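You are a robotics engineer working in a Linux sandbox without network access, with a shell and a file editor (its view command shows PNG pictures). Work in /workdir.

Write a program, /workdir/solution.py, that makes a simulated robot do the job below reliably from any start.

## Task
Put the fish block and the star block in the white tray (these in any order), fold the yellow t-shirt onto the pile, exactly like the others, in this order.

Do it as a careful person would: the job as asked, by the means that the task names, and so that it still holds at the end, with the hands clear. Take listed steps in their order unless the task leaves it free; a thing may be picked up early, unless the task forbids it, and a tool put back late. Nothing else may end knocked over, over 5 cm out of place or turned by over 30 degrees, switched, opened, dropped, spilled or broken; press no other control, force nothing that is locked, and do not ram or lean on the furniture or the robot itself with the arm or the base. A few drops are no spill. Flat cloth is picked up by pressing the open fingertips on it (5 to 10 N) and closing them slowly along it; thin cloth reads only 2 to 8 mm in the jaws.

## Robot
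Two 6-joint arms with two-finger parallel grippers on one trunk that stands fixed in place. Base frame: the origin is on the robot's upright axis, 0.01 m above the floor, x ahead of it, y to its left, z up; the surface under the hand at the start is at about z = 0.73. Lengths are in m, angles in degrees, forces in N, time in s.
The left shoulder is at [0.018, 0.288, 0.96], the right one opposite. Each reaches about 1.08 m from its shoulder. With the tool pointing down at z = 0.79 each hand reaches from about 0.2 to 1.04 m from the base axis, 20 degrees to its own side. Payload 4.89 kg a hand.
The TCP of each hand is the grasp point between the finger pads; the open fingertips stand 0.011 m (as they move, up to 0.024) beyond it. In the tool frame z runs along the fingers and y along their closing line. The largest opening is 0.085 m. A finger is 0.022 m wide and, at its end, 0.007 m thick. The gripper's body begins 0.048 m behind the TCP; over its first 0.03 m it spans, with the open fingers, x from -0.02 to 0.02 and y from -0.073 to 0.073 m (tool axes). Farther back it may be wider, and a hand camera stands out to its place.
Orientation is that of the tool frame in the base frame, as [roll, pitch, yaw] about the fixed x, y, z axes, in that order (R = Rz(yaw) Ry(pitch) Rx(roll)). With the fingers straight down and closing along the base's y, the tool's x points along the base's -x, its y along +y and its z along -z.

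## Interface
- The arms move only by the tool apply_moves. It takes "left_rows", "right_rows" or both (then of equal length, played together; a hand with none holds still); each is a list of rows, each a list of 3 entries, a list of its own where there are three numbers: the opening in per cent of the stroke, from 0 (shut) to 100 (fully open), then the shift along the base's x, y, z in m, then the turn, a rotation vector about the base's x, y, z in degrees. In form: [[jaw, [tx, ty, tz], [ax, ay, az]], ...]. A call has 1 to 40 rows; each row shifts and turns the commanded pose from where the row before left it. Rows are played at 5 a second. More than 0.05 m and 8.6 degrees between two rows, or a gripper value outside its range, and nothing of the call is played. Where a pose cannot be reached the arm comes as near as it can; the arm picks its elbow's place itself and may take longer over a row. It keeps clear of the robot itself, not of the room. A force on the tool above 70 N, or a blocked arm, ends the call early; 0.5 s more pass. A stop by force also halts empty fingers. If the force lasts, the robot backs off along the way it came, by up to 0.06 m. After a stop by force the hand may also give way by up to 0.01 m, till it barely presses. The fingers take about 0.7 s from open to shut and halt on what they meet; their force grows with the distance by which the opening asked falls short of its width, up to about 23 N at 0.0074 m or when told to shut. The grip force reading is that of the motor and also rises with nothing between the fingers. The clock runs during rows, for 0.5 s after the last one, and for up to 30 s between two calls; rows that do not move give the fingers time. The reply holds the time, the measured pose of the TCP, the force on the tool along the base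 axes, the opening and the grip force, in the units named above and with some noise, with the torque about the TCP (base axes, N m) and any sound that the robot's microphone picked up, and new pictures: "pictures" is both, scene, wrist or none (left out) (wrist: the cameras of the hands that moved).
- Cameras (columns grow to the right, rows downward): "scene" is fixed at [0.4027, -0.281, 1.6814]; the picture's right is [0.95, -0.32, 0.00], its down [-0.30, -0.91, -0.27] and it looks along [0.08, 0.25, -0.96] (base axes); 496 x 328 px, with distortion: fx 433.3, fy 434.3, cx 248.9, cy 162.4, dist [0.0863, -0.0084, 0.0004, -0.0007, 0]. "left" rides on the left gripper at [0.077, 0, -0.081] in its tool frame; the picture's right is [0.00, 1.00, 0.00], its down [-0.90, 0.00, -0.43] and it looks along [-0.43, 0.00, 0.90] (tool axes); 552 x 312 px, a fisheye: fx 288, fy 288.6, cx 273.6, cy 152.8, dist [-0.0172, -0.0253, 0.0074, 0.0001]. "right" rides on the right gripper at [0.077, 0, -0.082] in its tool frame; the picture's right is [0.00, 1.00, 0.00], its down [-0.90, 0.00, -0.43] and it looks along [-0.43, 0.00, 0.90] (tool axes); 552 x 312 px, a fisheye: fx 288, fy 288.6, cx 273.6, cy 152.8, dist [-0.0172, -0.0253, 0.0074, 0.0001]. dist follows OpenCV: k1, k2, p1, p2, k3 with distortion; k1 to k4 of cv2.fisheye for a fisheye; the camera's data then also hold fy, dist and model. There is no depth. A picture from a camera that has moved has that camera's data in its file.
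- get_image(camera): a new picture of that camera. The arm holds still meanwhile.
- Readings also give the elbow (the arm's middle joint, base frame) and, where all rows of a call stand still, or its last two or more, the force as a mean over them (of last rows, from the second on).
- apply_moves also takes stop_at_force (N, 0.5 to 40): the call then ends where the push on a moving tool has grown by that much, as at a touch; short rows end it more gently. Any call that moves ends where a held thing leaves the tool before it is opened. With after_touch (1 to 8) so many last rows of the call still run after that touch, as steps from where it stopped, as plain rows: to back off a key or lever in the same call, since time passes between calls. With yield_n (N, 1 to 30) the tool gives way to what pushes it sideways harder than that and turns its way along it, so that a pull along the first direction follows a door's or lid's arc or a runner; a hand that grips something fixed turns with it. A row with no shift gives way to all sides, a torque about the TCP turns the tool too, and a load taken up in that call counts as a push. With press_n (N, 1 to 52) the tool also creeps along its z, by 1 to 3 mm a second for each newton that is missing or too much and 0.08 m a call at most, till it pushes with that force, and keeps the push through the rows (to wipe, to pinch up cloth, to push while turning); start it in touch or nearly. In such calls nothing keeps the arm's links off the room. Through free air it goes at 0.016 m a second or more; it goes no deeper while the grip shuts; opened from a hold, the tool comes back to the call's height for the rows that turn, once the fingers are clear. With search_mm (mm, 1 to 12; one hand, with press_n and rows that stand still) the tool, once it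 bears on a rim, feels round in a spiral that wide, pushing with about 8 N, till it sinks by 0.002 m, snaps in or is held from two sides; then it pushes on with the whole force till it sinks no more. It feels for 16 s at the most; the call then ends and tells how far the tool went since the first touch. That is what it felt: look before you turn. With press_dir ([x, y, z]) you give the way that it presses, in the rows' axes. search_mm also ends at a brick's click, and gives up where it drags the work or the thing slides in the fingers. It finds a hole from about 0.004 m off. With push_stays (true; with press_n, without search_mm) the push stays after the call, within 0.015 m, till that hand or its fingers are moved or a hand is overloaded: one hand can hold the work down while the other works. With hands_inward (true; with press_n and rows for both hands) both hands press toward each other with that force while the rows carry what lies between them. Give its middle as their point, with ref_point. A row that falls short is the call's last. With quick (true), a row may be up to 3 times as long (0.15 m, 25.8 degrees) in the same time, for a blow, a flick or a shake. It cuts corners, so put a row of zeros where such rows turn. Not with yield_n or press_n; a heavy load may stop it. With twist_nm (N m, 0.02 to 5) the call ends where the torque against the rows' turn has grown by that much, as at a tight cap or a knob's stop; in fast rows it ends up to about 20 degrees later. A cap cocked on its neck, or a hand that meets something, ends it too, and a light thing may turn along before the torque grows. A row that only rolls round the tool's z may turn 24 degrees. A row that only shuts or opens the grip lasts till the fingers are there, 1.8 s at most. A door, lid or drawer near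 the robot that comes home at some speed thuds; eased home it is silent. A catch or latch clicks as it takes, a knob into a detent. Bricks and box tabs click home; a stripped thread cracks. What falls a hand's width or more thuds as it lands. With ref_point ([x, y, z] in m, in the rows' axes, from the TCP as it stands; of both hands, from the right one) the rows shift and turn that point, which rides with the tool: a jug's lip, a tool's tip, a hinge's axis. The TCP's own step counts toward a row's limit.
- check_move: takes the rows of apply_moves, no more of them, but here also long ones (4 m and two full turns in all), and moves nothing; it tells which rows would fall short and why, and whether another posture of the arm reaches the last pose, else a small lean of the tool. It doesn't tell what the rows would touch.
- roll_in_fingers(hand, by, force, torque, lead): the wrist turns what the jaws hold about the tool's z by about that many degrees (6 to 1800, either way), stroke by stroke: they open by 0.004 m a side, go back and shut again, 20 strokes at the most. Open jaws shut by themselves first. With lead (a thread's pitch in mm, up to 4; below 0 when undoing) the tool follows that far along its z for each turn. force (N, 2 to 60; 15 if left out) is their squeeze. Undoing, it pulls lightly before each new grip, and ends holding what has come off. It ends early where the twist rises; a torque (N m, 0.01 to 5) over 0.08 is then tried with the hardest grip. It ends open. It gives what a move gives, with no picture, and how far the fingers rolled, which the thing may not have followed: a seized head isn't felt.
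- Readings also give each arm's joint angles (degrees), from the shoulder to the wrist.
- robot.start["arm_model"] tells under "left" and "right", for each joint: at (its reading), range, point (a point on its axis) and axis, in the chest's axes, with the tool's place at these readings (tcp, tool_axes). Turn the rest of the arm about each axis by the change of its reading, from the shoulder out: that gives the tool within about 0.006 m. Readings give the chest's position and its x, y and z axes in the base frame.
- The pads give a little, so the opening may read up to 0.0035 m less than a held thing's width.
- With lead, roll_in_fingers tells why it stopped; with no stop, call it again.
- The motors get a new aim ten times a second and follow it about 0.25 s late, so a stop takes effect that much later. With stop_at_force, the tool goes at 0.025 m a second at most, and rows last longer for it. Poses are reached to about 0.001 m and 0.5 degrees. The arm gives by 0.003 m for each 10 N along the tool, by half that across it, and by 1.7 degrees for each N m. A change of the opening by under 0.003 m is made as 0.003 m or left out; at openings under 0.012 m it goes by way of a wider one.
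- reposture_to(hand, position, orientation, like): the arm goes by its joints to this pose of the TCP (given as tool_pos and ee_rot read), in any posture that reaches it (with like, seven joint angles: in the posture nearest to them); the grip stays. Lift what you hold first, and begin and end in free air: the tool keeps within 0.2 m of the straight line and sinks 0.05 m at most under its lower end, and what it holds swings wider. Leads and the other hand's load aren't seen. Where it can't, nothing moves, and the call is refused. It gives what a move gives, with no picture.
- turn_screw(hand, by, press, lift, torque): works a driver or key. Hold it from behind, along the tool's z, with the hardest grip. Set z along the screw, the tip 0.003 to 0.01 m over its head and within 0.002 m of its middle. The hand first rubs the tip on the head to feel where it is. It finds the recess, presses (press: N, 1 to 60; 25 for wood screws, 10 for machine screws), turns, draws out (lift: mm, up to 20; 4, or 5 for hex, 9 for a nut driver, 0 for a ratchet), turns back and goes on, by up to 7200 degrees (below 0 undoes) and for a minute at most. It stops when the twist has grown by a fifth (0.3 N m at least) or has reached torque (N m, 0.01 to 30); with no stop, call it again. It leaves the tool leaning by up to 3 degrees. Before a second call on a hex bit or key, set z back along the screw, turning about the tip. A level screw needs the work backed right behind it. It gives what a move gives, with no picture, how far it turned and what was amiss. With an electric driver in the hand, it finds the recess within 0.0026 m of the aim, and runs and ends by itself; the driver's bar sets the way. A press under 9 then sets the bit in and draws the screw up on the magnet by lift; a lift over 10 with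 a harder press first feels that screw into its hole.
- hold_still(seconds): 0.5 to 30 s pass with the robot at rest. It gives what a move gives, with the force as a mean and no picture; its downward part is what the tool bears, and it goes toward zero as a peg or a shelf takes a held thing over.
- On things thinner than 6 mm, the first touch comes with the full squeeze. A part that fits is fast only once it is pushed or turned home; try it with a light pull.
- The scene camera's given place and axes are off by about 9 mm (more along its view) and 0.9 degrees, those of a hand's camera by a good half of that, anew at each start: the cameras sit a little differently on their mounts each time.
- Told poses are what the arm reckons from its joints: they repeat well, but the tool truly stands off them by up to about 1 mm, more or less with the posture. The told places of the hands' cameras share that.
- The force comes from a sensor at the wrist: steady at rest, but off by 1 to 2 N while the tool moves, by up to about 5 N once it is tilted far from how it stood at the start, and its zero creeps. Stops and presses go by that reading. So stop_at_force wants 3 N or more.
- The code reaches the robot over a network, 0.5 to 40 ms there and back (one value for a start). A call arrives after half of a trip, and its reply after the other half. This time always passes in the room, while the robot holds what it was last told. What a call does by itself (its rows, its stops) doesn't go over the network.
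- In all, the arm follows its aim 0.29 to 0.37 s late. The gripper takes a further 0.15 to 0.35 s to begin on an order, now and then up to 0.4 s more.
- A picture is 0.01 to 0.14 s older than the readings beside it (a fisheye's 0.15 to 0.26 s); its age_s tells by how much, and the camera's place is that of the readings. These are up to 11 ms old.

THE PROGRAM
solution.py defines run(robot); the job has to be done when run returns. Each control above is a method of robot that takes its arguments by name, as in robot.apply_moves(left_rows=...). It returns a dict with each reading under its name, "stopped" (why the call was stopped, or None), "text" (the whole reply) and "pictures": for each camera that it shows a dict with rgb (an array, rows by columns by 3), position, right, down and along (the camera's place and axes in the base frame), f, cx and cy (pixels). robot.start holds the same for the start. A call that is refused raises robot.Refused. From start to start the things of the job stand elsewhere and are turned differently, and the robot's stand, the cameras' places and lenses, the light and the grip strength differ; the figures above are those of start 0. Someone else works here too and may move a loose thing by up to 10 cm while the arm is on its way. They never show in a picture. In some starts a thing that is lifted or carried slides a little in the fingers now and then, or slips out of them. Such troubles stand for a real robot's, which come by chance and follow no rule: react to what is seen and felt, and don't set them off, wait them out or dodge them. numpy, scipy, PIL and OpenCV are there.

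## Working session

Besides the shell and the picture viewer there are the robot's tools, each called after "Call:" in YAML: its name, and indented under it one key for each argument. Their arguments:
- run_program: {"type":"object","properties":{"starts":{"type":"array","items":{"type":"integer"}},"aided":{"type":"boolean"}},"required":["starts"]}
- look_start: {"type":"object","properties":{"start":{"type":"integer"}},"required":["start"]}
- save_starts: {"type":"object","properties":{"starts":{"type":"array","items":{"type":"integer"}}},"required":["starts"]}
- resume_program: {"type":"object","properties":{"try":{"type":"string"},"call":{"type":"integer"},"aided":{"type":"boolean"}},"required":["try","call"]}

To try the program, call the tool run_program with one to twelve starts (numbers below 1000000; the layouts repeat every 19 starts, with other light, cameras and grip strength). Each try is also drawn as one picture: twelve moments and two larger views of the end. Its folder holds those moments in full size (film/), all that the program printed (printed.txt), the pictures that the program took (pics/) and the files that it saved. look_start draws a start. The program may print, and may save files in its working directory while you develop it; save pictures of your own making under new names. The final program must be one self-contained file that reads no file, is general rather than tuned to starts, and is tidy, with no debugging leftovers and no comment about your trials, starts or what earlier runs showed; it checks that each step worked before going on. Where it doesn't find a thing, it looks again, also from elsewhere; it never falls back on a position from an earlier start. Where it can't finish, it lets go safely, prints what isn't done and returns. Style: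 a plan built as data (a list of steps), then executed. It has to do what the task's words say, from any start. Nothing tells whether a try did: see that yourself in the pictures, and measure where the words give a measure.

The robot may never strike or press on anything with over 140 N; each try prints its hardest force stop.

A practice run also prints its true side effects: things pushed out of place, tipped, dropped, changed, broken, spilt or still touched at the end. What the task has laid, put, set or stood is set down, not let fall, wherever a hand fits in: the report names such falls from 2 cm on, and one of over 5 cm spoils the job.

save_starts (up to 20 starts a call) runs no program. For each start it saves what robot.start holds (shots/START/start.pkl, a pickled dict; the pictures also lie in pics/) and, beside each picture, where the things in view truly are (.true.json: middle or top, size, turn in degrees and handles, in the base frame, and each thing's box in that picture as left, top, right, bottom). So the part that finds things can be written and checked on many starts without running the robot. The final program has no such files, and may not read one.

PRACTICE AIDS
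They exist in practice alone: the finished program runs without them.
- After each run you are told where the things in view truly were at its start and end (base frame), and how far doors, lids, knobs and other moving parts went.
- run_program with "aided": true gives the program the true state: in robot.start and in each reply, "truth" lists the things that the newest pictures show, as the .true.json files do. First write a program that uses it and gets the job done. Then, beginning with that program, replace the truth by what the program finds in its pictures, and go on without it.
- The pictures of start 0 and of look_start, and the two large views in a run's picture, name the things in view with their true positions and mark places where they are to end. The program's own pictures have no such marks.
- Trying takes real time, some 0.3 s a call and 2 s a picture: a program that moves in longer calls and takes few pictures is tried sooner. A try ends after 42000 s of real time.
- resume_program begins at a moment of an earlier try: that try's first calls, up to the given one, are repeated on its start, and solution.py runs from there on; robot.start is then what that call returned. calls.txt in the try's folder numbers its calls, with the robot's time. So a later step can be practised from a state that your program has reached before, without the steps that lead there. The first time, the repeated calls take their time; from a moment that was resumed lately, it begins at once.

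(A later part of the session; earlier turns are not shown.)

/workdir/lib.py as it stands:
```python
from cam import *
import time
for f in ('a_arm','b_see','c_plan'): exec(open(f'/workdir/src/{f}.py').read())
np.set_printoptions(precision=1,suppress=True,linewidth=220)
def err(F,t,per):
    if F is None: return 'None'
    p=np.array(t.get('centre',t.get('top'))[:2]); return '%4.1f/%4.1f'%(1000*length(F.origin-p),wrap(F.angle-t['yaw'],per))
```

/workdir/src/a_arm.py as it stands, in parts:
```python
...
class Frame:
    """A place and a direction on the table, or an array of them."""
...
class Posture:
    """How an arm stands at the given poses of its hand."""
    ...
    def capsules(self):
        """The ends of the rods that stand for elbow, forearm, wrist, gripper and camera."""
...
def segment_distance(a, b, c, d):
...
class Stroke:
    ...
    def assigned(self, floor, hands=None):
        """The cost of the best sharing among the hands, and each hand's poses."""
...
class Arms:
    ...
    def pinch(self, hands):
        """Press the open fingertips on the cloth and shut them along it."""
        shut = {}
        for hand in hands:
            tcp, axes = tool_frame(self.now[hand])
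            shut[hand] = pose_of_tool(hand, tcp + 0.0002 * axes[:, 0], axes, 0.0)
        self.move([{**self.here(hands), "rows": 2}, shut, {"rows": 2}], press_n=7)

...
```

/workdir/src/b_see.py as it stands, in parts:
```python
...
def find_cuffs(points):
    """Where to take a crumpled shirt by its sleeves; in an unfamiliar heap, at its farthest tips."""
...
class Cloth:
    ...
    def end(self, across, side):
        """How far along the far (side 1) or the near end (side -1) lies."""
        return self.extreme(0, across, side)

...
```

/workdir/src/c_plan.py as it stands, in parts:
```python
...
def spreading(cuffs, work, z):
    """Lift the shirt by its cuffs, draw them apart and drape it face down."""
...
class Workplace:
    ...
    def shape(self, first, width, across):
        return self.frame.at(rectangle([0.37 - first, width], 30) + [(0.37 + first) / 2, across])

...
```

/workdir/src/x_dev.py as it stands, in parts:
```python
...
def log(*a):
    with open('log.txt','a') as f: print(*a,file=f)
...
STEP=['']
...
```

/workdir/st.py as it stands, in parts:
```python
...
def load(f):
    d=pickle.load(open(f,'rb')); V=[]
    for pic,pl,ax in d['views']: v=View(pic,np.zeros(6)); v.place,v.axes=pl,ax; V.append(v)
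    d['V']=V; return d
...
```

Call:
run_program:
  starts: [4,5,6,7,9,10,11,12,15,16,17,22]
  aided: true

```text
start 4: the program ran to its end; ended at 280 s after 142 calls; force stops 0; side effects: none; picture: runs/025_start4/film.png
truly, at the start (base frame, m): fish block middle [0.638, 0.094, 0.745], turned -116.0 degrees; white tray top [0.757, 0.036, 0.735], turned -120.0 degrees; star block middle [0.586, 0.017, 0.745], turned -107.0 degrees; yellow t-shirt middle [0.875, -0.159, 0.765], its own corners (two of the hem, then the upper outer ends) [[0.779, -0.125, 0.734], [0.85, -0.184, 0.732], [0.886, -0.258, 0.735], [0.907, -0.062, 0.732]], the middle of its top edge [0.975, -0.184, 0.742], 23% lying open; boat block middle [0.764, -0.02, 0.749], turned -120.0 degrees; print block tray middle [0.757, 0.036, 0.737], turned -120.0 degrees
truly, at the end (base frame, m): fish block middle [0.699, 0.01, 0.749], turned -121.0 degrees; white tray top [0.752, 0.032, 0.735], turned -121.0 degrees; star block middle [0.745, 0.083, 0.749], turned -121.0 degrees; yellow t-shirt middle [0.556, 0.062, 0.742], its own corners (two of the hem, then the upper outer ends) [[0.676, -0.056, 0.78], [0.674, -0.084, 0.747], [0.467, 0.079, 0.751], [0.478, 0.105, 0.755]], the middle of its top edge [0.446, 0.198, 0.733], 45% lying open
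Not done: fold the shirt across: the shirt does not fold across.
Not done: slide the pile near.
Not done: lay the shirt on the pile.

start 5: the program ran to its end; ended at 243 s after 123 calls; force stops 0; side effects: block tray was pushed out of place; picture: runs/025_start5/film.png
truly, at the start (base frame, m): fish block middle [0.512, 0.181, 0.746], turned 179.0 degrees; white tray top [0.47, 0.035, 0.736], turned -179.0 degrees; star block middle [0.383, 0.163, 0.746], turned 156.0 degrees; yellow t-shirt middle [0.469, -0.171, 0.765], its own corners (two of the hem, then the upper outer ends) [[0.438, -0.074, 0.735], [0.434, -0.166, 0.733], [0.397, -0.24, 0.736], [0.565, -0.137, 0.733]], the middle of its top edge [0.51, -0.266, 0.742], 23% lying open
truly, at the end (base frame, m): fish block middle [0.601, 0.375, 0.75], turned -179.0 degrees; white tray top [0.561, 0.341, 0.736], turned -179.0 degrees; star block middle [0.516, 0.375, 0.75], turned -179.0 degrees; yellow t-shirt middle [0.55, 0.028, 0.739], its own corners (two of the hem, then the upper outer ends) [[0.547, 0.143, 0.733], [0.514, 0.119, 0.751], [0.785, 0.032, 0.738], [0.37, -0.091, 0.754]], the middle of its top edge [0.603, -0.125, 0.736], 69% lying open; boat block middle [0.516, 0.305, 0.75], turned -179.0 degrees; print block tray middle [0.561, 0.341, 0.737], turned -179.0 degrees
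Not done: lay the shirt flat: the shirt does not come flat.
Not done: fold the first side in.
Not done: fold the second side in.
Not done: fold the shirt across.
Not done: slide the pile near.
Not done: lay the shirt on the pile.
Not done: slide the white tray back: a tray is out of reach, or its way is not free.

start 6: the program ran to its end; ended at 284 s after 149 calls; force stops 0; side effects: none; picture: runs/025_start6/film.png
truly, at the start (base frame, m): fish block middle [0.58, -0.216, 0.756], turned 171.0 degrees; white tray top [0.569, -0.343, 0.746], turned -174.0 degrees; star block middle [0.495, -0.207, 0.756], turned -165.0 degrees; yellow t-shirt middle [0.528, -0.561, 0.776], its own corners (two of the hem, then the upper outer ends) [[0.494, -0.465, 0.745], [0.493, -0.557, 0.743], [0.457, -0.632, 0.746], [0.623, -0.526, 0.743]], the middle of its top edge [0.57, -0.655, 0.753], 23% lying open; boat block middle [0.527, -0.383, 0.76], turned -174.0 degrees; print block tray middle [0.569, -0.343, 0.747], turned -174.0 degrees
truly, at the end (base frame, m): fish block middle [0.609, -0.304, 0.76], turned -172.0 degrees; white tray top [0.569, -0.341, 0.746], turned -174.0 degrees; star block middle [0.521, -0.313, 0.76], turned -173.0 degrees; yellow t-shirt middle [0.592, -0.164, 0.753], its own corners (two of the hem, then the upper outer ends) [[0.616, 0.017, 0.757], [0.672, 0.007, 0.756], [0.587, -0.215, 0.772], [0.553, -0.233, 0.761]], the middle of its top edge [0.544, -0.28, 0.776], 46% lying open; boat block middle [0.529, -0.38, 0.76], turned -174.0 degrees; print block tray middle [0.569, -0.341, 0.747], turned -174.0 degrees
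Not done: fold the shirt across: the shirt does not fold across.
Not done: slide the pile near.
Not done: lay the shirt on the pile.

start 7: the program ran to its end; ended at 316 s after 173 calls; force stops 0; side effects: none; picture: runs/025_start7/film.png
truly, at the start (base frame, m): fish block middle [0.732, -0.076, 0.756], turned 124.0 degrees; white tray top [0.617, -0.139, 0.746], turned 133.0 degrees; star block middle [0.688, 0.019, 0.756], turned 106.0 degrees; yellow t-shirt middle [0.474, -0.278, 0.776], its own corners (two of the hem, then the upper outer ends) [[0.523, -0.189, 0.745], [0.453, -0.249, 0.743], [0.374, -0.271, 0.746], [0.563, -0.326, 0.743]], the middle of its top edge [0.431, -0.372, 0.753], 23% lying open; boat block middle [0.561, -0.129, 0.76], turned 133.0 degrees; print block tray middle [0.617, -0.139, 0.747], turned 133.0 degrees
truly, at the end (base frame, m): fish block middle [0.671, -0.145, 0.76], turned 132.0 degrees; white tray top [0.618, -0.136, 0.746], turned 133.0 degrees; star block middle [0.613, -0.082, 0.76], turned 132.0 degrees; yellow t-shirt middle [1.038, -0.621, 0.799], its own corners (two of the hem, then the upper outer ends) [[0.981, -0.737, 0.787], [0.941, -0.673, 0.796], [1.008, -0.555, 0.806], [1.051, -0.579, 0.804]], the middle of its top edge [1.012, -0.697, 0.795], 30% lying open; boat block middle [0.562, -0.126, 0.76], turned 133.0 degrees

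start 9: the program ran to its end; ended at 324 s after 164 calls; force stops 0; side effects: none; picture: runs/025_start9/film.png
truly, at the start (base frame, m): fish block middle [0.667, 0.152, 0.745], turned -147.0 degrees; white tray top [0.775, 0.058, 0.735], turned -142.0 degrees; star block middle [0.601, 0.109, 0.745], turned -144.0 degrees; yellow t-shirt middle [0.863, -0.157, 0.765], its own corners (two of the hem, then the upper outer ends) [[0.773, -0.109, 0.734], [0.834, -0.178, 0.732], [0.858, -0.257, 0.735], [0.909, -0.067, 0.732]], the middle of its top edge [0.958, -0.198, 0.742], 23% lying open
truly, at the end (base frame, m): fish block middle [0.786, 0.109, 0.749], turned -142.0 degrees; white tray top [0.772, 0.058, 0.735], turned -142.0 degrees; star block middle [0.719, 0.058, 0.749], turned -143.0 degrees; yellow t-shirt middle [1.107, 0.469, 0.789], its own corners (two of the hem, then the upper outer ends) [[1.193, 0.46, 0.785], [1.166, 0.397, 0.787], [1.084, 0.448, 0.781], [1.126, 0.453, 0.789]], the middle of its top edge [1.201, 0.447, 0.782], 29% lying open

start 10: the program ran to its end; ended at 267 s after 131 calls; force stops 1, the hardest at 74 N; side effects: none; picture: runs/025_start10/film.png
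truly, at the start (base frame, m): fish block middle [0.653, -0.021, 0.747], turned -105.0 degrees; white tray top [0.753, -0.115, 0.737], turned -130.0 degrees; star block middle [0.602, -0.105, 0.747], turned -134.0 degrees; yellow t-shirt middle [0.841, -0.331, 0.767], its own corners (two of the hem, then the upper outer ends) [[0.752, -0.281, 0.736], [0.812, -0.351, 0.734], [0.835, -0.43, 0.737], [0.888, -0.241, 0.734]], the middle of its top edge [0.935, -0.373, 0.744], 23% lying open; print block tray middle [0.753, -0.115, 0.739], turned -130.0 degrees; boat block middle [0.75, -0.172, 0.751], turned -130.0 degrees
truly, at the end (base frame, m): fish block middle [0.753, -0.063, 0.751], turned -130.0 degrees; white tray top [0.751, -0.116, 0.737], turned -131.0 degrees; star block middle [0.699, -0.128, 0.751], turned -131.0 degrees; yellow t-shirt middle [0.582, -0.055, 0.753], its own corners (two of the hem, then the upper outer ends) [[0.578, 0.142, 0.735], [0.506, 0.005, 0.745], [0.487, -0.146, 0.734], [0.673, -0.005, 0.737]], the middle of its top edge [0.646, -0.171, 0.738], 40% lying open
Not done: lay the shirt flat: the shirt does not come flat.
Not done: fold the first side in.
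Not done: fold the second side in.
Not done: fold the shirt across.
Not done: slide the pile near.
Not done: lay the shirt on the pile.

start 11: the program ran to its end; ended at 295 s after 157 calls; force stops 0; side effects: none; picture: runs/025_start11/film.png
truly, at the start (base frame, m): fish block middle [0.788, -0.106, 0.754], turned 131.0 degrees; white tray top [0.652, -0.163, 0.744], turned 126.0 degrees; star block middle [0.737, -0.024, 0.754], turned 113.0 degrees; yellow t-shirt middle [0.512, -0.298, 0.774], its own corners (two of the hem, then the upper outer ends) [[0.579, -0.22, 0.743], [0.498, -0.265, 0.742], [0.416, -0.272, 0.744], [0.591, -0.362, 0.741]], the middle of its top edge [0.453, -0.382, 0.751], 23% lying open; boat block middle [0.597, -0.147, 0.758], turned 126.0 degrees; print block tray middle [0.652, -0.163, 0.746], turned 126.0 degrees
truly, at the end (base frame, m): fish block middle [0.703, -0.175, 0.758], turned 127.0 degrees; white tray top [0.649, -0.162, 0.744], turned 126.0 degrees; star block middle [0.65, -0.107, 0.758], turned 127.0 degrees; yellow t-shirt middle [0.983, -0.7, 0.797], its own corners (two of the hem, then the upper outer ends) [[0.905, -0.74, 0.8], [0.914, -0.649, 0.794], [0.963, -0.658, 0.791], [0.987, -0.728, 0.794]], the middle of its top edge [0.886, -0.725, 0.788], 30% lying open; boat block middle [0.595, -0.144, 0.758], turned 126.0 degrees; print block tray middle [0.649, -0.162, 0.746], turned 126.0 degrees

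start 12: the program ran to its end; ended at 301 s after 164 calls; force stops 0; side effects: none; picture: runs/025_start12/film.png
truly, at the start (base frame, m): fish block middle [0.6, 0.067, 0.761], turned -141.0 degrees; white tray top [0.649, -0.052, 0.751], turned -138.0 degrees; star block middle [0.514, 0.017, 0.761], turned -158.0 degrees; yellow t-shirt middle [0.711, -0.271, 0.781], its own corners (two of the hem, then the upper outer ends) [[0.62, -0.225, 0.751], [0.683, -0.293, 0.749], [0.709, -0.37, 0.751], [0.754, -0.179, 0.748]], the middle of its top edge [0.807, -0.308, 0.758], 23% lying open; boat block middle [0.638, -0.108, 0.765], turned -138.0 degrees; print block tray middle [0.649, -0.052, 0.753], turned -138.0 degrees
truly, at the end (base frame, m): fish block middle [0.65, 0.004, 0.765], turned -136.0 degrees; white tray top [0.641, -0.049, 0.751], turned -135.0 degrees; star block middle [0.586, -0.058, 0.765], turned -136.0 degrees; yellow t-shirt middle [1.055, 0.348, 0.804], its own corners (two of the hem, then the upper outer ends) [[1.184, 0.303, 0.809], [1.086, 0.238, 0.815], [0.987, 0.331, 0.801], [1.044, 0.407, 0.801]], the middle of its top edge [1.118, 0.312, 0.801], 30% lying open

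start 15: the program ran to its end; ended at 304 s after 172 calls; force stops 0; side effects: none; picture: runs/025_start15/film.png
truly, at the start (base frame, m): fish block middle [0.735, 0.254, 0.751], turned 135.0 degrees; white tray top [0.621, 0.18, 0.741], turned 142.0 degrees; star block middle [0.66, 0.325, 0.751], turned 140.0 degrees; yellow t-shirt middle [0.449, 0.047, 0.771], its own corners (two of the hem, then the upper outer ends) [[0.497, 0.136, 0.74], [0.428, 0.075, 0.738], [0.349, 0.051, 0.741], [0.539, 0.0, 0.738]], the middle of its top edge [0.408, -0.048, 0.748], 23% lying open; boat block middle [0.564, 0.181, 0.755], turned 142.0 degrees; print block tray middle [0.621, 0.18, 0.742], turned 142.0 degrees
truly, at the end (base frame, m): fish block middle [0.676, 0.181, 0.755], turned 142.0 degrees; white tray top [0.622, 0.18, 0.741], turned 142.0 degrees; star block middle [0.611, 0.233, 0.755], turned 142.0 degrees; yellow t-shirt middle [1.115, -0.206, 0.794], its own corners (two of the hem, then the upper outer ends) [[1.099, -0.328, 0.788], [1.037, -0.291, 0.796], [1.064, -0.159, 0.795], [1.185, -0.171, 0.802]], the middle of its top edge [1.087, -0.28, 0.788], 31% lying open; boat block middle [0.565, 0.181, 0.755], turned 142.0 degrees; print block tray middle [0.622, 0.18, 0.742], turned 142.0 degrees

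start 16: the program ran to its end; ended at 208 s after 118 calls; force stops 0; side effects: block tray was pushed out of place; picture: runs/025_start16/film.png
truly, at the start (base frame, m): fish block middle [0.701, -0.001, 0.762], turned 117.0 degrees; white tray top [0.586, -0.071, 0.753], turned 132.0 degrees; star block middle [0.649, 0.058, 0.762], turned 140.0 degrees; yellow t-shirt middle [0.452, -0.237, 0.782], its own corners (two of the hem, then the upper outer ends) [[0.5, -0.148, 0.752], [0.431, -0.209, 0.75], [0.352, -0.232, 0.752], [0.542, -0.284, 0.749]], the middle of its top edge [0.411, -0.332, 0.759], 23% lying open; boat block middle [0.53, -0.061, 0.766], turned 132.0 degrees; print block tray middle [0.586, -0.071, 0.754], turned 132.0 degrees
truly, at the end (base frame, m): fish block middle [0.853, 0.18, 0.766], turned 132.0 degrees; white tray top [0.798, 0.19, 0.753], turned 132.0 degrees; star block middle [0.792, 0.245, 0.766], turned 132.0 degrees; yellow t-shirt middle [0.618, -0.146, 0.752], its own corners (two of the hem, then the upper outer ends) [[0.458, -0.335, 0.75], [0.391, -0.052, 0.752], [0.655, 0.008, 0.749], [0.725, -0.285, 0.757]], the middle of its top edge [0.788, -0.102, 0.75], 96% lying open
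Not done: fold the first side in: a side of the shirt does not fold in.
Not done: fold the second side in.
Not done: fold the shirt across.
Not done: slide the pile near.
Not done: lay the shirt on the pile.
Not done: slide the white tray back: a tray is out of reach, or its way is not free.

start 17: the program ran to its end; ended at 300 s after 157 calls; force stops 0; side effects: none; picture: runs/025_start17/film.png
truly, at the start (base frame, m): fish block middle [0.677, 0.146, 0.752], turned -145.0 degrees; white tray top [0.73, 0.015, 0.743], turned -136.0 degrees; star block middle [0.582, 0.076, 0.752], turned -149.0 degrees; yellow t-shirt middle [0.85, -0.146, 0.772], its own corners (two of the hem, then the upper outer ends) [[0.767, -0.087, 0.742], [0.82, -0.164, 0.74], [0.834, -0.244, 0.743], [0.907, -0.062, 0.739]], the middle of its top edge [0.94, -0.198, 0.749], 23% lying open; print block tray middle [0.73, 0.015, 0.744], turned -136.0 degrees; boat block middle [0.722, -0.042, 0.756], turned -136.0 degrees
truly, at the end (base frame, m): fish block middle [0.737, 0.066, 0.756], turned -135.0 degrees; white tray top [0.73, 0.016, 0.743], turned -137.0 degrees; star block middle [0.675, 0.003, 0.756], turned -135.0 degrees; yellow t-shirt middle [1.1, 0.422, 0.796], its own corners (two of the hem, then the upper outer ends) [[1.175, 0.358, 0.793], [1.088, 0.335, 0.793], [1.036, 0.42, 0.792], [1.121, 0.399, 0.788]], the middle of its top edge [1.129, 0.327, 0.787], 29% lying open

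start 22: the program ran to its end; ended at 271 s after 149 calls; force stops 0; side effects: none; picture: runs/025_start22/film.png
truly, at the start (base frame, m): fish block middle [0.528, -0.237, 0.746], turned 159.0 degrees; white tray top [0.453, -0.369, 0.737], turned 173.0 degrees; star block middle [0.44, -0.234, 0.746], turned 173.0 degrees; yellow t-shirt middle [0.382, -0.554, 0.766], its own corners (two of the hem, then the upper outer ends) [[0.371, -0.453, 0.736], [0.349, -0.542, 0.734], [0.297, -0.607, 0.737], [0.483, -0.541, 0.734]], the middle of its top edge [0.402, -0.655, 0.743], 23% lying open; boat block middle [0.405, -0.398, 0.75], turned 173.0 degrees; print block tray middle [0.453, -0.369, 0.738], turned 173.0 degrees
truly, at the end (base frame, m): fish block middle [0.499, -0.338, 0.75], turned 173.0 degrees; white tray top [0.453, -0.366, 0.737], turned 173.0 degrees; star block middle [0.415, -0.328, 0.75], turned 173.0 degrees; yellow t-shirt middle [0.581, -0.135, 0.74], its own corners (two of the hem, then the upper outer ends) [[0.751, -0.037, 0.742], [0.791, -0.131, 0.743], [0.538, -0.189, 0.759], [0.489, -0.124, 0.744]], the middle of its top edge [0.417, -0.197, 0.734], 58% lying open; boat block middle [0.404, -0.395, 0.75], turned 173.0 degrees; print block tray middle [0.453, -0.366, 0.738], turned 173.0 degrees
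Not done: fold the shirt across: the shirt does not fold across.
Not done: slide the pile near.
Not done: lay the shirt on the pile.
```

```bash
cd /workdir; cat > lg.sh <<'E'
#!/bin/bash
# lg.sh RUN starts: compact log of the shirt steps
r=$1; shift
for s in "$@"; do echo "== $s"; sed -n '/INFO work/,$p' runs/${r}_start$s/log.txt | grep -E "INFO|ODD|STEP" | grep -v "changed by as much" | sed -E 's/ cpu [0-9]+//; s/INFO //; s/Workplace\(frame=Frame\(origin=array//; s/np.float64//; s/ w 0\.0/ ./g; s/ tilt /@/g; s/0\./\./g; s/STEP (.*)/\n  [\1]/; s/ the / /g' | cut -c1-190 | tr '\n' ';' | sed 's/;;/\n/g' | grep -vE '^\s*\[[a-z ]*\];?$'; done
E
chmod +x lg.sh; ./lg.sh 025 4 5 6 7 9 10 11 12 15 16 17 22
```

```text
== 4
work ([.48, .24]), angle=(-3.0)), draw=-.08)
  [spread shirt];pinch l .036@21 r .027@15
  [lay shirt flat];flat L .267 A .084 [.445 .389 .293 .293 .148 .148] ang 1.6;pinch l .024@0 r .041@1;flat L .372 A .110 [.17  .299 .353 .294 .291 .285] ang -1.4
  [fold first side in];side -1 30 .0 0;pinch l .015@1 r .02@0;flat L .370 A .092 [.167 .249 .325 .238 .232 .222] ang -2.3
  [fold second side in];side 1 45 .008 30;pinch l .024@0 r .032@0;flat L .376 A .063 [.161 .17  .172 .173 .171 .159] ang -1.8
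  [fold shirt across];cross 1;pinch l .@10 r .02@10;flat L .373 A .063 [.15  .169 .171 .173 .172 .163] ang -3.2;cross 1;pinch l .@10 r .024@10;flat L .373 A .063 [.146 .17  .172 .173 .173 .164] ang -3.2;cross 1;pinch l .@10 r .032@10;flat L .375 A .063 [.146 .171 .174 .173 .171 .163] ang -3.1;cross 1;pinch l .@10 r .027@10;flat L .375 A .063 [.142 .172 .175 .173 .171 .164] ang -3.5
== 5
work ([ .74, -.04]), angle=(165.0)), draw=.0)
  [spread shirt];pinch r .024@15 l .024@23;ODD ['left hand out of reach, approached as far as arm can: row 6 (row 6: arm would meet other arm; short by .016 m and .0 degrees)']
  [lay shirt flat];flat L .345 A .060 [.044 .1   .143 .22  .27  .046] ang 43.5;pinch r .032@0 l .032@0;flat L .374 A .073 [.048 .113 .164 .26  .277 .28 ] ang 1.1;pinch r .04@0 l .027@0;flat L .365 A .079 [.059 .129 .193 .297 .303 .301] ang 2.3;pinch r .027@0 l .04@0;flat L .369 A .081 [.058 .134 .194 .301 .313 .306] ang 6.2;pinch r .027@0 l .048@0;flat L .365 A .084 [.062 .146 .197 .311 .321 .309] ang .4
== 6
work ([ .6 , -.32]), angle=(75.0)), draw=.04)
  [spread shirt];pinch r .039@0;pinch l .031@15 r .028@15
  [lay shirt flat];flat L .275 A .086 [.447 .383 .295 .292 .21  .21 ] ang 1.0;pinch l .031@1 r .031@0;flat L .379 A .111 [.166 .292 .361 .292 .29  .278] ang -.1
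  [fold first side in];side 1 30 .0 0;pinch r .02@1 l .02@1;flat L .377 A .094 [.17  .262 .294 .247 .242 .239] ang .6
  [fold second side in];side -1 45 .008 30;pinch r .031@0 l .031@0;flat L .380 A .064 [.149 .174 .175 .171 .169 .167] ang -2.6
  [fold shirt across];cross 1;pinch l .02@12 r .@14;flat L .380 A .065 [.14  .177 .178 .176 .172 .165] ang -2.4;cross 1;pinch l .02@12 r .@14;flat L .381 A .065 [.132 .172 .178 .175 .171 .164] ang -1.7;cross 1;pinch l .@17 r .@14;flat L .382 A .065 [.135 .175 .179 .176 .172 .165] ang -2.1;cross 1;pinch l .017@11 r .@14;flat L .381 A .065 [.141 .178 .179 .177 .172 .164] ang -2.1
== 7
work ([ .84, -.18]), angle=(-165.0)), draw=-.04)
  [spread shirt];pinch r .024@15 l .032@15
  [lay shirt flat];flat L .265 A .083 [.439 .392 .291 .286 .089 .089] ang -.3;pinch r .032@0 l .035@1;flat L .376 A .112 [.171 .32  .363 .29  .291 .283] ang 1.3
  [fold first side in];side -1 30 .004 30;pinch r .019@1 l .008@1;flat L .380 A .112 [.173 .304 .354 .291 .287 .279] ang 3.8;side -1 30 .004 30;pinch r .019@0 l .024@8;flat L .386 A .094 [.168 .238 .293 .245 .232 .223] ang 4.0
  [fold second side in];side 1 30 .0 30;pinch r .024@1 l .019@0;flat L .384 A .066 [.169 .18  .18  .179 .169 .169] ang 4.5
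  [fold shirt across];cross 1;pinch r .016@10 l .016@10
  [lay shirt on pile];pinch r .072@0 l .072@1
== 9
work ([.62, .32]), angle=(-6.0)), draw=-.08)
  [spread shirt];pinch l .024@23 r .044@15
  [lay shirt flat];flat L .268 A .083 [.437 .386 .29  .288 .113 .113] ang 2.1;pinch l .044@1 r .044@1;flat L .377 A .109 [.166 .303 .353 .285 .283 .277] ang 2.8
  [fold first side in];side -1 30 .0 30;pinch l .02@0 r .02@1;flat L .376 A .093 [.158 .251 .317 .242 .235 .229] ang 2.1
  [fold second side in];side 1 30 .004 30;pinch l .024@0 r .032@2;flat L .379 A .063 [.156 .165 .172 .173 .167 .163] ang 4.6
  [fold shirt across];cross 0;pinch l .032@26 r .024@30
  [lay shirt on pile];pinch l .08@8 r .076@8
== 10
work ([.5 , .12]), angle=(-45.0)), draw=.0)
  [spread shirt];pinch r .032@0;pinch l .032@15 r .056@15
  [lay shirt flat];flat L .322 A .079 [.288 .314 .289 .26  .192 .034] ang -19.1;pinch l .04@0 r .024@0;flat L .394 A .077 [.058 .134 .192 .243 .192 .192] ang 6.3;pinch l .04@0 r .036@0;flat L .375 A .077 [.116 .186 .233 .241 .18  .18 ] ang 17.9;pinch l .056@8 r .016@16;ODD ['stopped in row 9 (right hand): held thing left tool; commanded pose is now measured one'];flat L .363 A .056 [.118 .188 .207 .176 .124 .076] ang 29.9;pinch l .048@18 r .044@11;ODD ['stopped in row 11 (left hand): force on tool passed its limit at 74 N (the readings are from after stop); commanded pose is now measured one'];flat L .346 A .045 [.059 .096 .146 .12  .153 .034] ang -44.4
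== 11
work ([ .84, -.18]), angle=(-165.0)), draw=-.08)
  [spread shirt];pinch r .023@15 l .027@15
  [lay shirt flat];flat L .273 A .086 [.442 .396 .293 .283 .117 .117] ang 1.0;pinch r .027@0 l .031@0;flat L .379 A .111 [.168 .307 .354 .289 .283 .28 ] ang 2.8
  [fold first side in];side -1 30 .004 30;pinch r .02@0 l .02@0;flat L .379 A .094 [.168 .249 .317 .243 .236 .232] ang 3.7
  [fold second side in];side 1 30 .0 30;pinch r .02@0 l .016@0;flat L .382 A .065 [.161 .17  .174 .175 .176 .173] ang 7.5
  [fold shirt across];cross 0;pinch r .027@19 l .023@26
  [lay shirt on pile];pinch r .062@0 l .074@0
== 12
work ([.48, .24]), angle=(-45.0)), draw=-.04)
  [spread shirt];pinch l .032@15 r .037@15
  [lay shirt flat];flat L .266 A .085 [.444 .396 .296 .294 .011 .011] ang .4;pinch l .032@1 r .037@0;flat L .368 A .110 [.174 .324 .359 .296 .292 .288] ang -.9
  [fold first side in];side -1 30 .0 0;pinch l .007@1 r .023@1;flat L .368 A .110 [.176 .324 .355 .293 .289 .291] ang -2.1;side -1 30 .0 0;pinch l .016@0 r .023@0;flat L .376 A .090 [.159 .239 .28  .241 .228 .221] ang -1.5
  [fold second side in];side 1 45 .008 30;pinch l .032@0 r .028@1;flat L .383 A .063 [.153 .161 .17  .173 .173 .166] ang -.7
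  [fold shirt across];cross 1;pinch l .016@10 r .016@13
  [lay shirt on pile];pinch l .071@8 r .071@8
== 15
work ([.84, .  ]), angle=(165.0)), draw=.0)
  [spread shirt];pinch r .023@15 l .029@15
  [lay shirt flat];flat L .275 A .085 [.442 .397 .291 .286 .273 .273] ang 1.6;pinch r .023@0 l .023@0;flat L .377 A .110 [.17  .307 .345 .287 .283 .282] ang 3.1
  [fold first side in];side -1 30 .004 30;pinch l .029@0 r .023@1;flat L .378 A .090 [.162 .242 .27  .237 .233 .23 ] ang 2.1
  [fold second side in];side 1 30 .0 30;pinch l .02@1 r .02@0;flat L .379 A .065 [.157 .175 .175 .174 .177 .173] ang 2.9
  [fold shirt across];cross 1;pinch r .@10 l .02@6;flat L .375 A .065 [.165 .175 .175 .176 .177 .172] ang 1.8;cross 1;pinch r .016@10 l .023@6
  [lay shirt on pile];pinch r .065@0 l .068@0
== 16
work ([ .78, -.12]), angle=(-165.0)), draw=.0)
  [spread shirt];pinch r .024@15 l .033@15
  [lay shirt flat];flat L .274 A .085 [.437 .395 .291 .287 .2   .2  ] ang 1.1;pinch r .033@0 l .027@0;flat L .379 A .112 [.172 .299 .362 .291 .287 .282] ang 1.7
  [fold first side in];side -1 30 .0 0;pinch l .@0 r .021@0;flat L .381 A .111 [.176 .296 .359 .289 .282 .281] ang 4.1;side -1 30 .0 0;pinch l .021@0 r .@0;flat L .382 A .112 [.178 .298 .36  .29  .285 .281] ang 2.9;side -1 30 .0 0;pinch l .021@0 r .@0;flat L .381 A .112 [.182 .303 .361 .291 .287 .281] ang 2.0;side -1 30 .0 0;pinch l .021@0 r .@0;flat L .380 A .113 [.179 .303 .362 .29  .287 .281] ang .1
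== 17
work ([.56, .3 ]), angle=(-6.0)), draw=.0)
  [spread shirt];pinch l .029@22 r .043@15
  [lay shirt flat];flat L .270 A .084 [.436 .386 .291 .293 .273 .273] ang 3.2;pinch l .032@0 r .032@1;flat L .379 A .112 [.17  .301 .352 .292 .288 .285] ang .1
  [fold first side in];side -1 30 .0 30;pinch l .024@0 r .024@0;flat L .378 A .088 [.157 .233 .269 .233 .229 .225] ang -.3
  [fold second side in];side 1 30 .004 30;pinch l .029@0 r .024@2;flat L .380 A .066 [.159 .179 .179 .178 .176 .171] ang .3
  [fold shirt across];cross 0;pinch l .024@26 r .04@26
  [lay shirt on pile];pinch l .079@8 r .089@8
== 22
work ([ .46, -.2 ]), angle=(15.0)), draw=.04)
  [spread shirt];pinch r .036@0;pinch l .029@15 r .031@15
  [lay shirt flat];flat L .271 A .083 [.447 .382 .289 .286 .197 .197] ang 1.0;pinch l .031@0 r .036@0;flat L .377 A .110 [.166 .315 .357 .29  .286 .274] ang 1.9
  [fold first side in];side 1 30 .0 0;pinch r .024@1 l .024@0;flat L .377 A .090 [.167 .253 .27  .233 .233 .227] ang 4.6
  [fold second side in];side -1 45 .008 30;pinch r .055@1 l .017@13;flat L .377 A .066 [.154 .174 .174 .174 .182 .184] ang 2.7
  [fold shirt across];cross 1;pinch l .031@10 r .@10;flat L .379 A .066 [.163 .173 .175 .176 .181 .181] ang 2.2;cross 1;pinch l .024@10 r .@10;flat L .380 A .066 [.16  .175 .176 .177 .181 .181] ang 2.4;cross 1;pinch l .005@10 r .@10;flat L .382 A .067 [.164 .181 .179 .178 .181 .18 ] ang 1.5;cross 1;pinch l .@10 r .@10;flat L .381 A .067 [.157 .181 .179 .179 .181 .182] ang 1.4
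```

```bash
cd /workdir && python st.py 025 4 6 7 9 11 12 15 17 22 -k 'second side' -r 0.001 -H 0.2 -c 5; python - <<'E'
import cv2,numpy as np
im=cv2.imread('/workdir/view/z.png'); w=im.shape[1]//5
cv2.imwrite('/workdir/view/y.png',np.hstack([im[:,k*w+75:k*w+w-75] for k in range(5)]))
E
python st.py 025 7 9 11 12 15 17 -k 'across|on the pile' -r 0.0012 -H 0.15 -c 5
```

```text
(no output)
```

View /workdir/view/y.png

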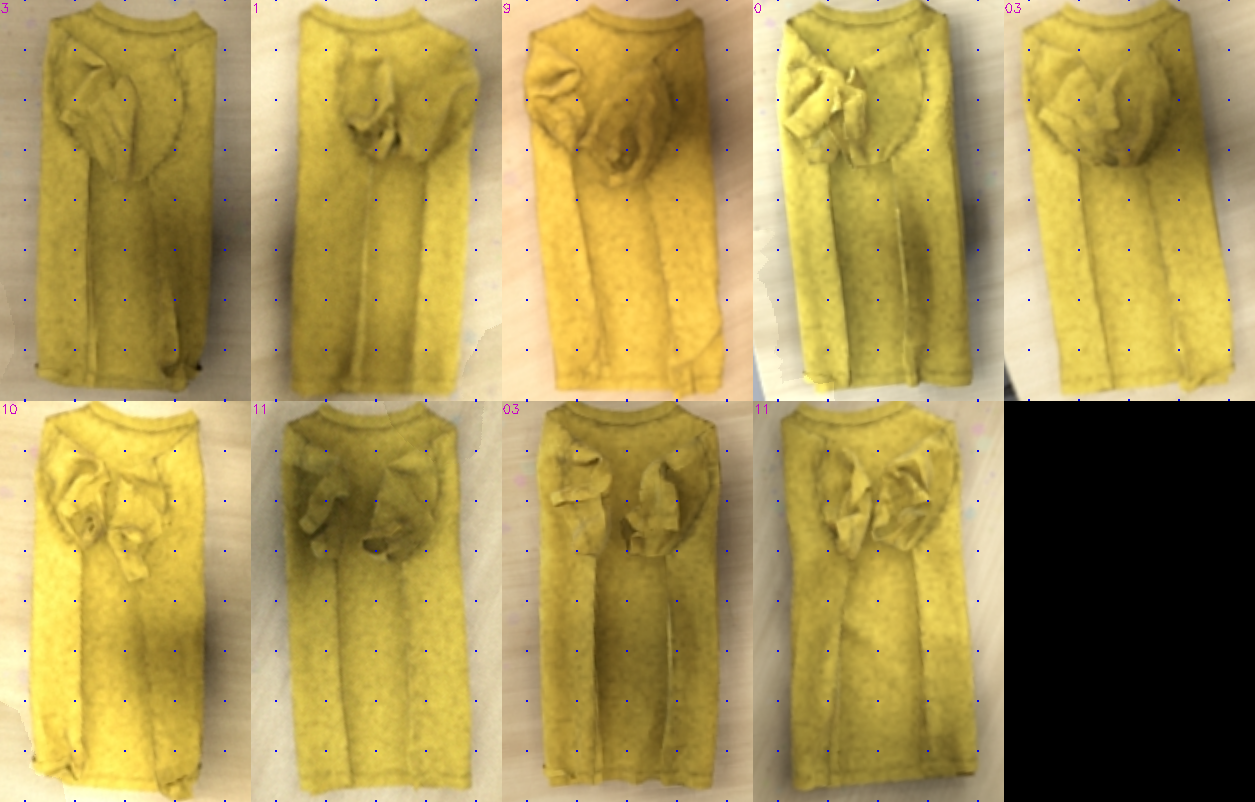

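View /workdir/view/z.png

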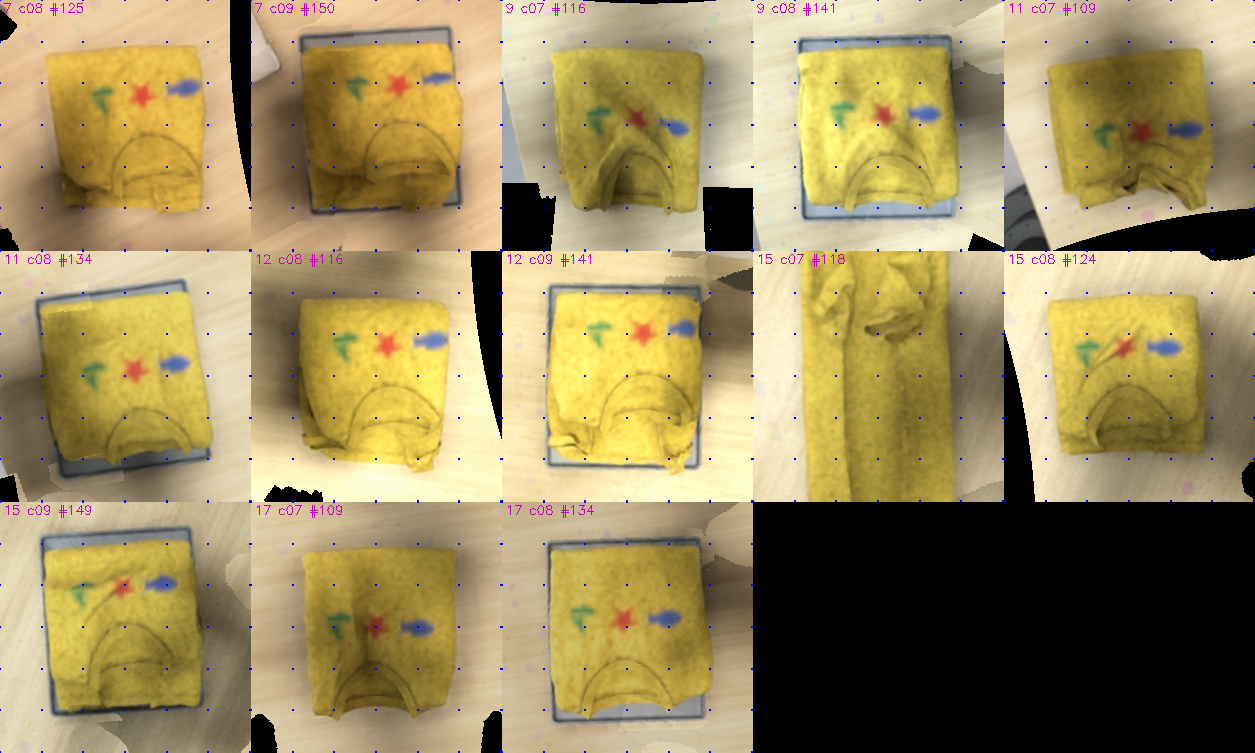

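```bash
cd /workdir
grep -v "^ODD \[\"stopped in row 1 " runs/025_start5/log.txt | sed -n '/STEP spread/,/STEP lay/p' | cut -c1-220; cat > t7.py <<'E'
from st import *
np.set_printoptions(precision=3)
d=load('runs/025_start5/c02.pkl'); cuffs=find_cuffs(d['points']); S=spreading(cuffs,Frame(*d['work'][:2]),d['z']); c,T=S.assigned(d['z']); print(c)
for h in T: print(h); print(T[h])
for k in np.linspace(0,3,13):
    i=int(k); Q={h:T[h][i]+(k-i)*(T[h][i+1]-T[h][i]) for h in T}
    a, b = (end[..., :, None, :] for end in Posture("left", Q["left"]).capsules()); c, e = (end[..., None, :, :] for end in Posture("right", Q["right"]).capsules())
    G=segment_distance(a,b,c,e)-Posture.RADII[:,None]-Posture.RADII; o=G.argsort(None)[:3]; print(k,[(divmod(int(x),8),round(float(G.ravel()[x]),3)) for x in o])
E
python t7.py; python st.py 025 10 7 6 -k 'spread|flat|side' -r 0.0022 -H 0.26 -c 6; python - <<'E'
import cv2
im=cv2.imread('/workdir/view/z.png'); print(im.shape)
E
```

```text
STEP spread the shirt cpu 23
#78 t=136.0 real 2 quick l [0.449 0.4   0.941] F [0.2, 0.0, -0.2] w 0.0853 r [ 0.524 -0.163  1.052] F [-0.1, -0.4, 0.7] w 0.0848
#79 picture right
#80 t=139.5 real 11 quick l [ 0.392 -0.236  0.758] F [0.8, -0.5, -0.1] w 0.0384 r [ 0.571 -0.135  0.762] F [-0.1, -0.5, 0.9] w 0.038
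#81 t=142.4 real 53 press_n l [ 0.393 -0.236  0.758] F [-0.1, 1.8, 7.4] w 0.0024 r [ 0.571 -0.135  0.758] F [-1.0, -1.1, 7.4] w 0.0024
INFO pinch r w 0.0024 tilt 15 l w 0.0024 tilt 23
#82 t=144.3 real 34 quick l [ 0.373 -0.249  0.988] F [0.8, -0.6, -0.5] w 0.0024 r [ 0.593 -0.123  1.005] F [-0.2, -0.6, 0.6] w 0.0024
ODD ['left hand out of reach, approached as far as the arm can: row 6 (row 6: the arm would meet the other arm; short by 0.016 m and 0.0 degrees)']
#83 t=149.1 real 88 l [0.756 0.18  0.766] F [-0.1, -0.2, 0.7] w 0.0024 r [ 0.647 -0.235  0.765] F [-0.2, 0.6, 0.7] w 0.0024
#84 t=151.6 real 33 l [0.756 0.18  0.814] F [0.3, 0.1, -0.1] w 0.0304 r [ 0.647 -0.235  0.814] F [-0.3, -0.6, -0.5] w 0.0304
STEP lay the shirt flat cpu 23
19.06772032438036
right
[[  0.567  -0.138   0.731 -13.042  -7.41   74.605   0.   ]
 [  0.589  -0.126   0.981 -13.042  -7.41   74.605   0.   ]
 [  0.634  -0.125   1.111   0.      0.     54.414   0.   ]
 [  0.614  -0.175   1.111   0.      0.     14.033   0.   ]
 [  0.505  -0.194   1.111   0.      0.    -26.349   0.   ]
 [  0.376  -0.162   1.091   0.      0.    -60.      0.   ]
 [  0.376  -0.162   1.021   0.      0.    -60.      0.   ]
 [  0.511  -0.199   0.841   0.      0.    -60.      0.   ]
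 [  0.646  -0.235   0.741   0.      0.    -60.      0.   ]]
left
[[   0.401   -0.233    0.731   19.997   11.362   29.605    0.   ]
 [   0.379   -0.245    0.981   19.997   11.362   29.605    0.   ]
 [   0.318   -0.177    1.111    7.892    1.309    9.414    0.   ]
 [   0.306    0.01     1.111    6.86    -4.116  -30.967    0.   ]
 [   0.383    0.166    1.111    2.558   -7.58   -71.349    0.   ]
 [   0.486    0.248    1.091   -2.071   -7.727 -105.       0.   ]
 [   0.486    0.248    1.021   -2.071   -7.727 -105.       0.   ]
 [   0.621    0.212    0.841   -2.071   -7.727 -105.       0.   ]
 [   0.756    0.176    0.741   -2.071   -7.727 -105.       0.   ]]
0.0 [((2, 3), 0.056), ((1, 3), 0.073), ((2, 2), 0.074)]
0.25 [((2, 3), 0.064), ((1, 3), 0.083), ((2, 2), 0.083)]
0.5 [((2, 3), 0.073), ((4, 1), 0.086), ((2, 2), 0.092)]
0.75 [((4, 1), 0.053), ((3, 1), 0.068), ((4, 0), 0.072)]
1.0 [((4, 1), 0.015), ((4, 0), 0.024), ((3, 1), 0.031)]
1.25 [((4, 1), 0.013), ((4, 0), 0.013), ((3, 0), 0.019)]
1.5 [((4, 0), 0.014), ((3, 0), 0.016), ((2, 0), 0.029)]
1.75 [((3, 0), 0.025), ((4, 0), 0.025), ((2, 0), 0.046)]
2.0 [((3, 0), 0.043), ((4, 0), 0.044), ((2, 0), 0.071)]
2.25 [((4, 0), 0.08), ((3, 0), 0.08), ((7, 0), 0.112)]
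2.5 [((4, 0), 0.125), ((3, 0), 0.125), ((7, 0), 0.163)]
2.75 [((4, 0), 0.174), ((3, 0), 0.174), ((4, 3), 0.197)]
3.0 [((4, 0), 0.225), ((3, 0), 0.225), ((4, 3), 0.235)]
(948, 1422, 3)
```

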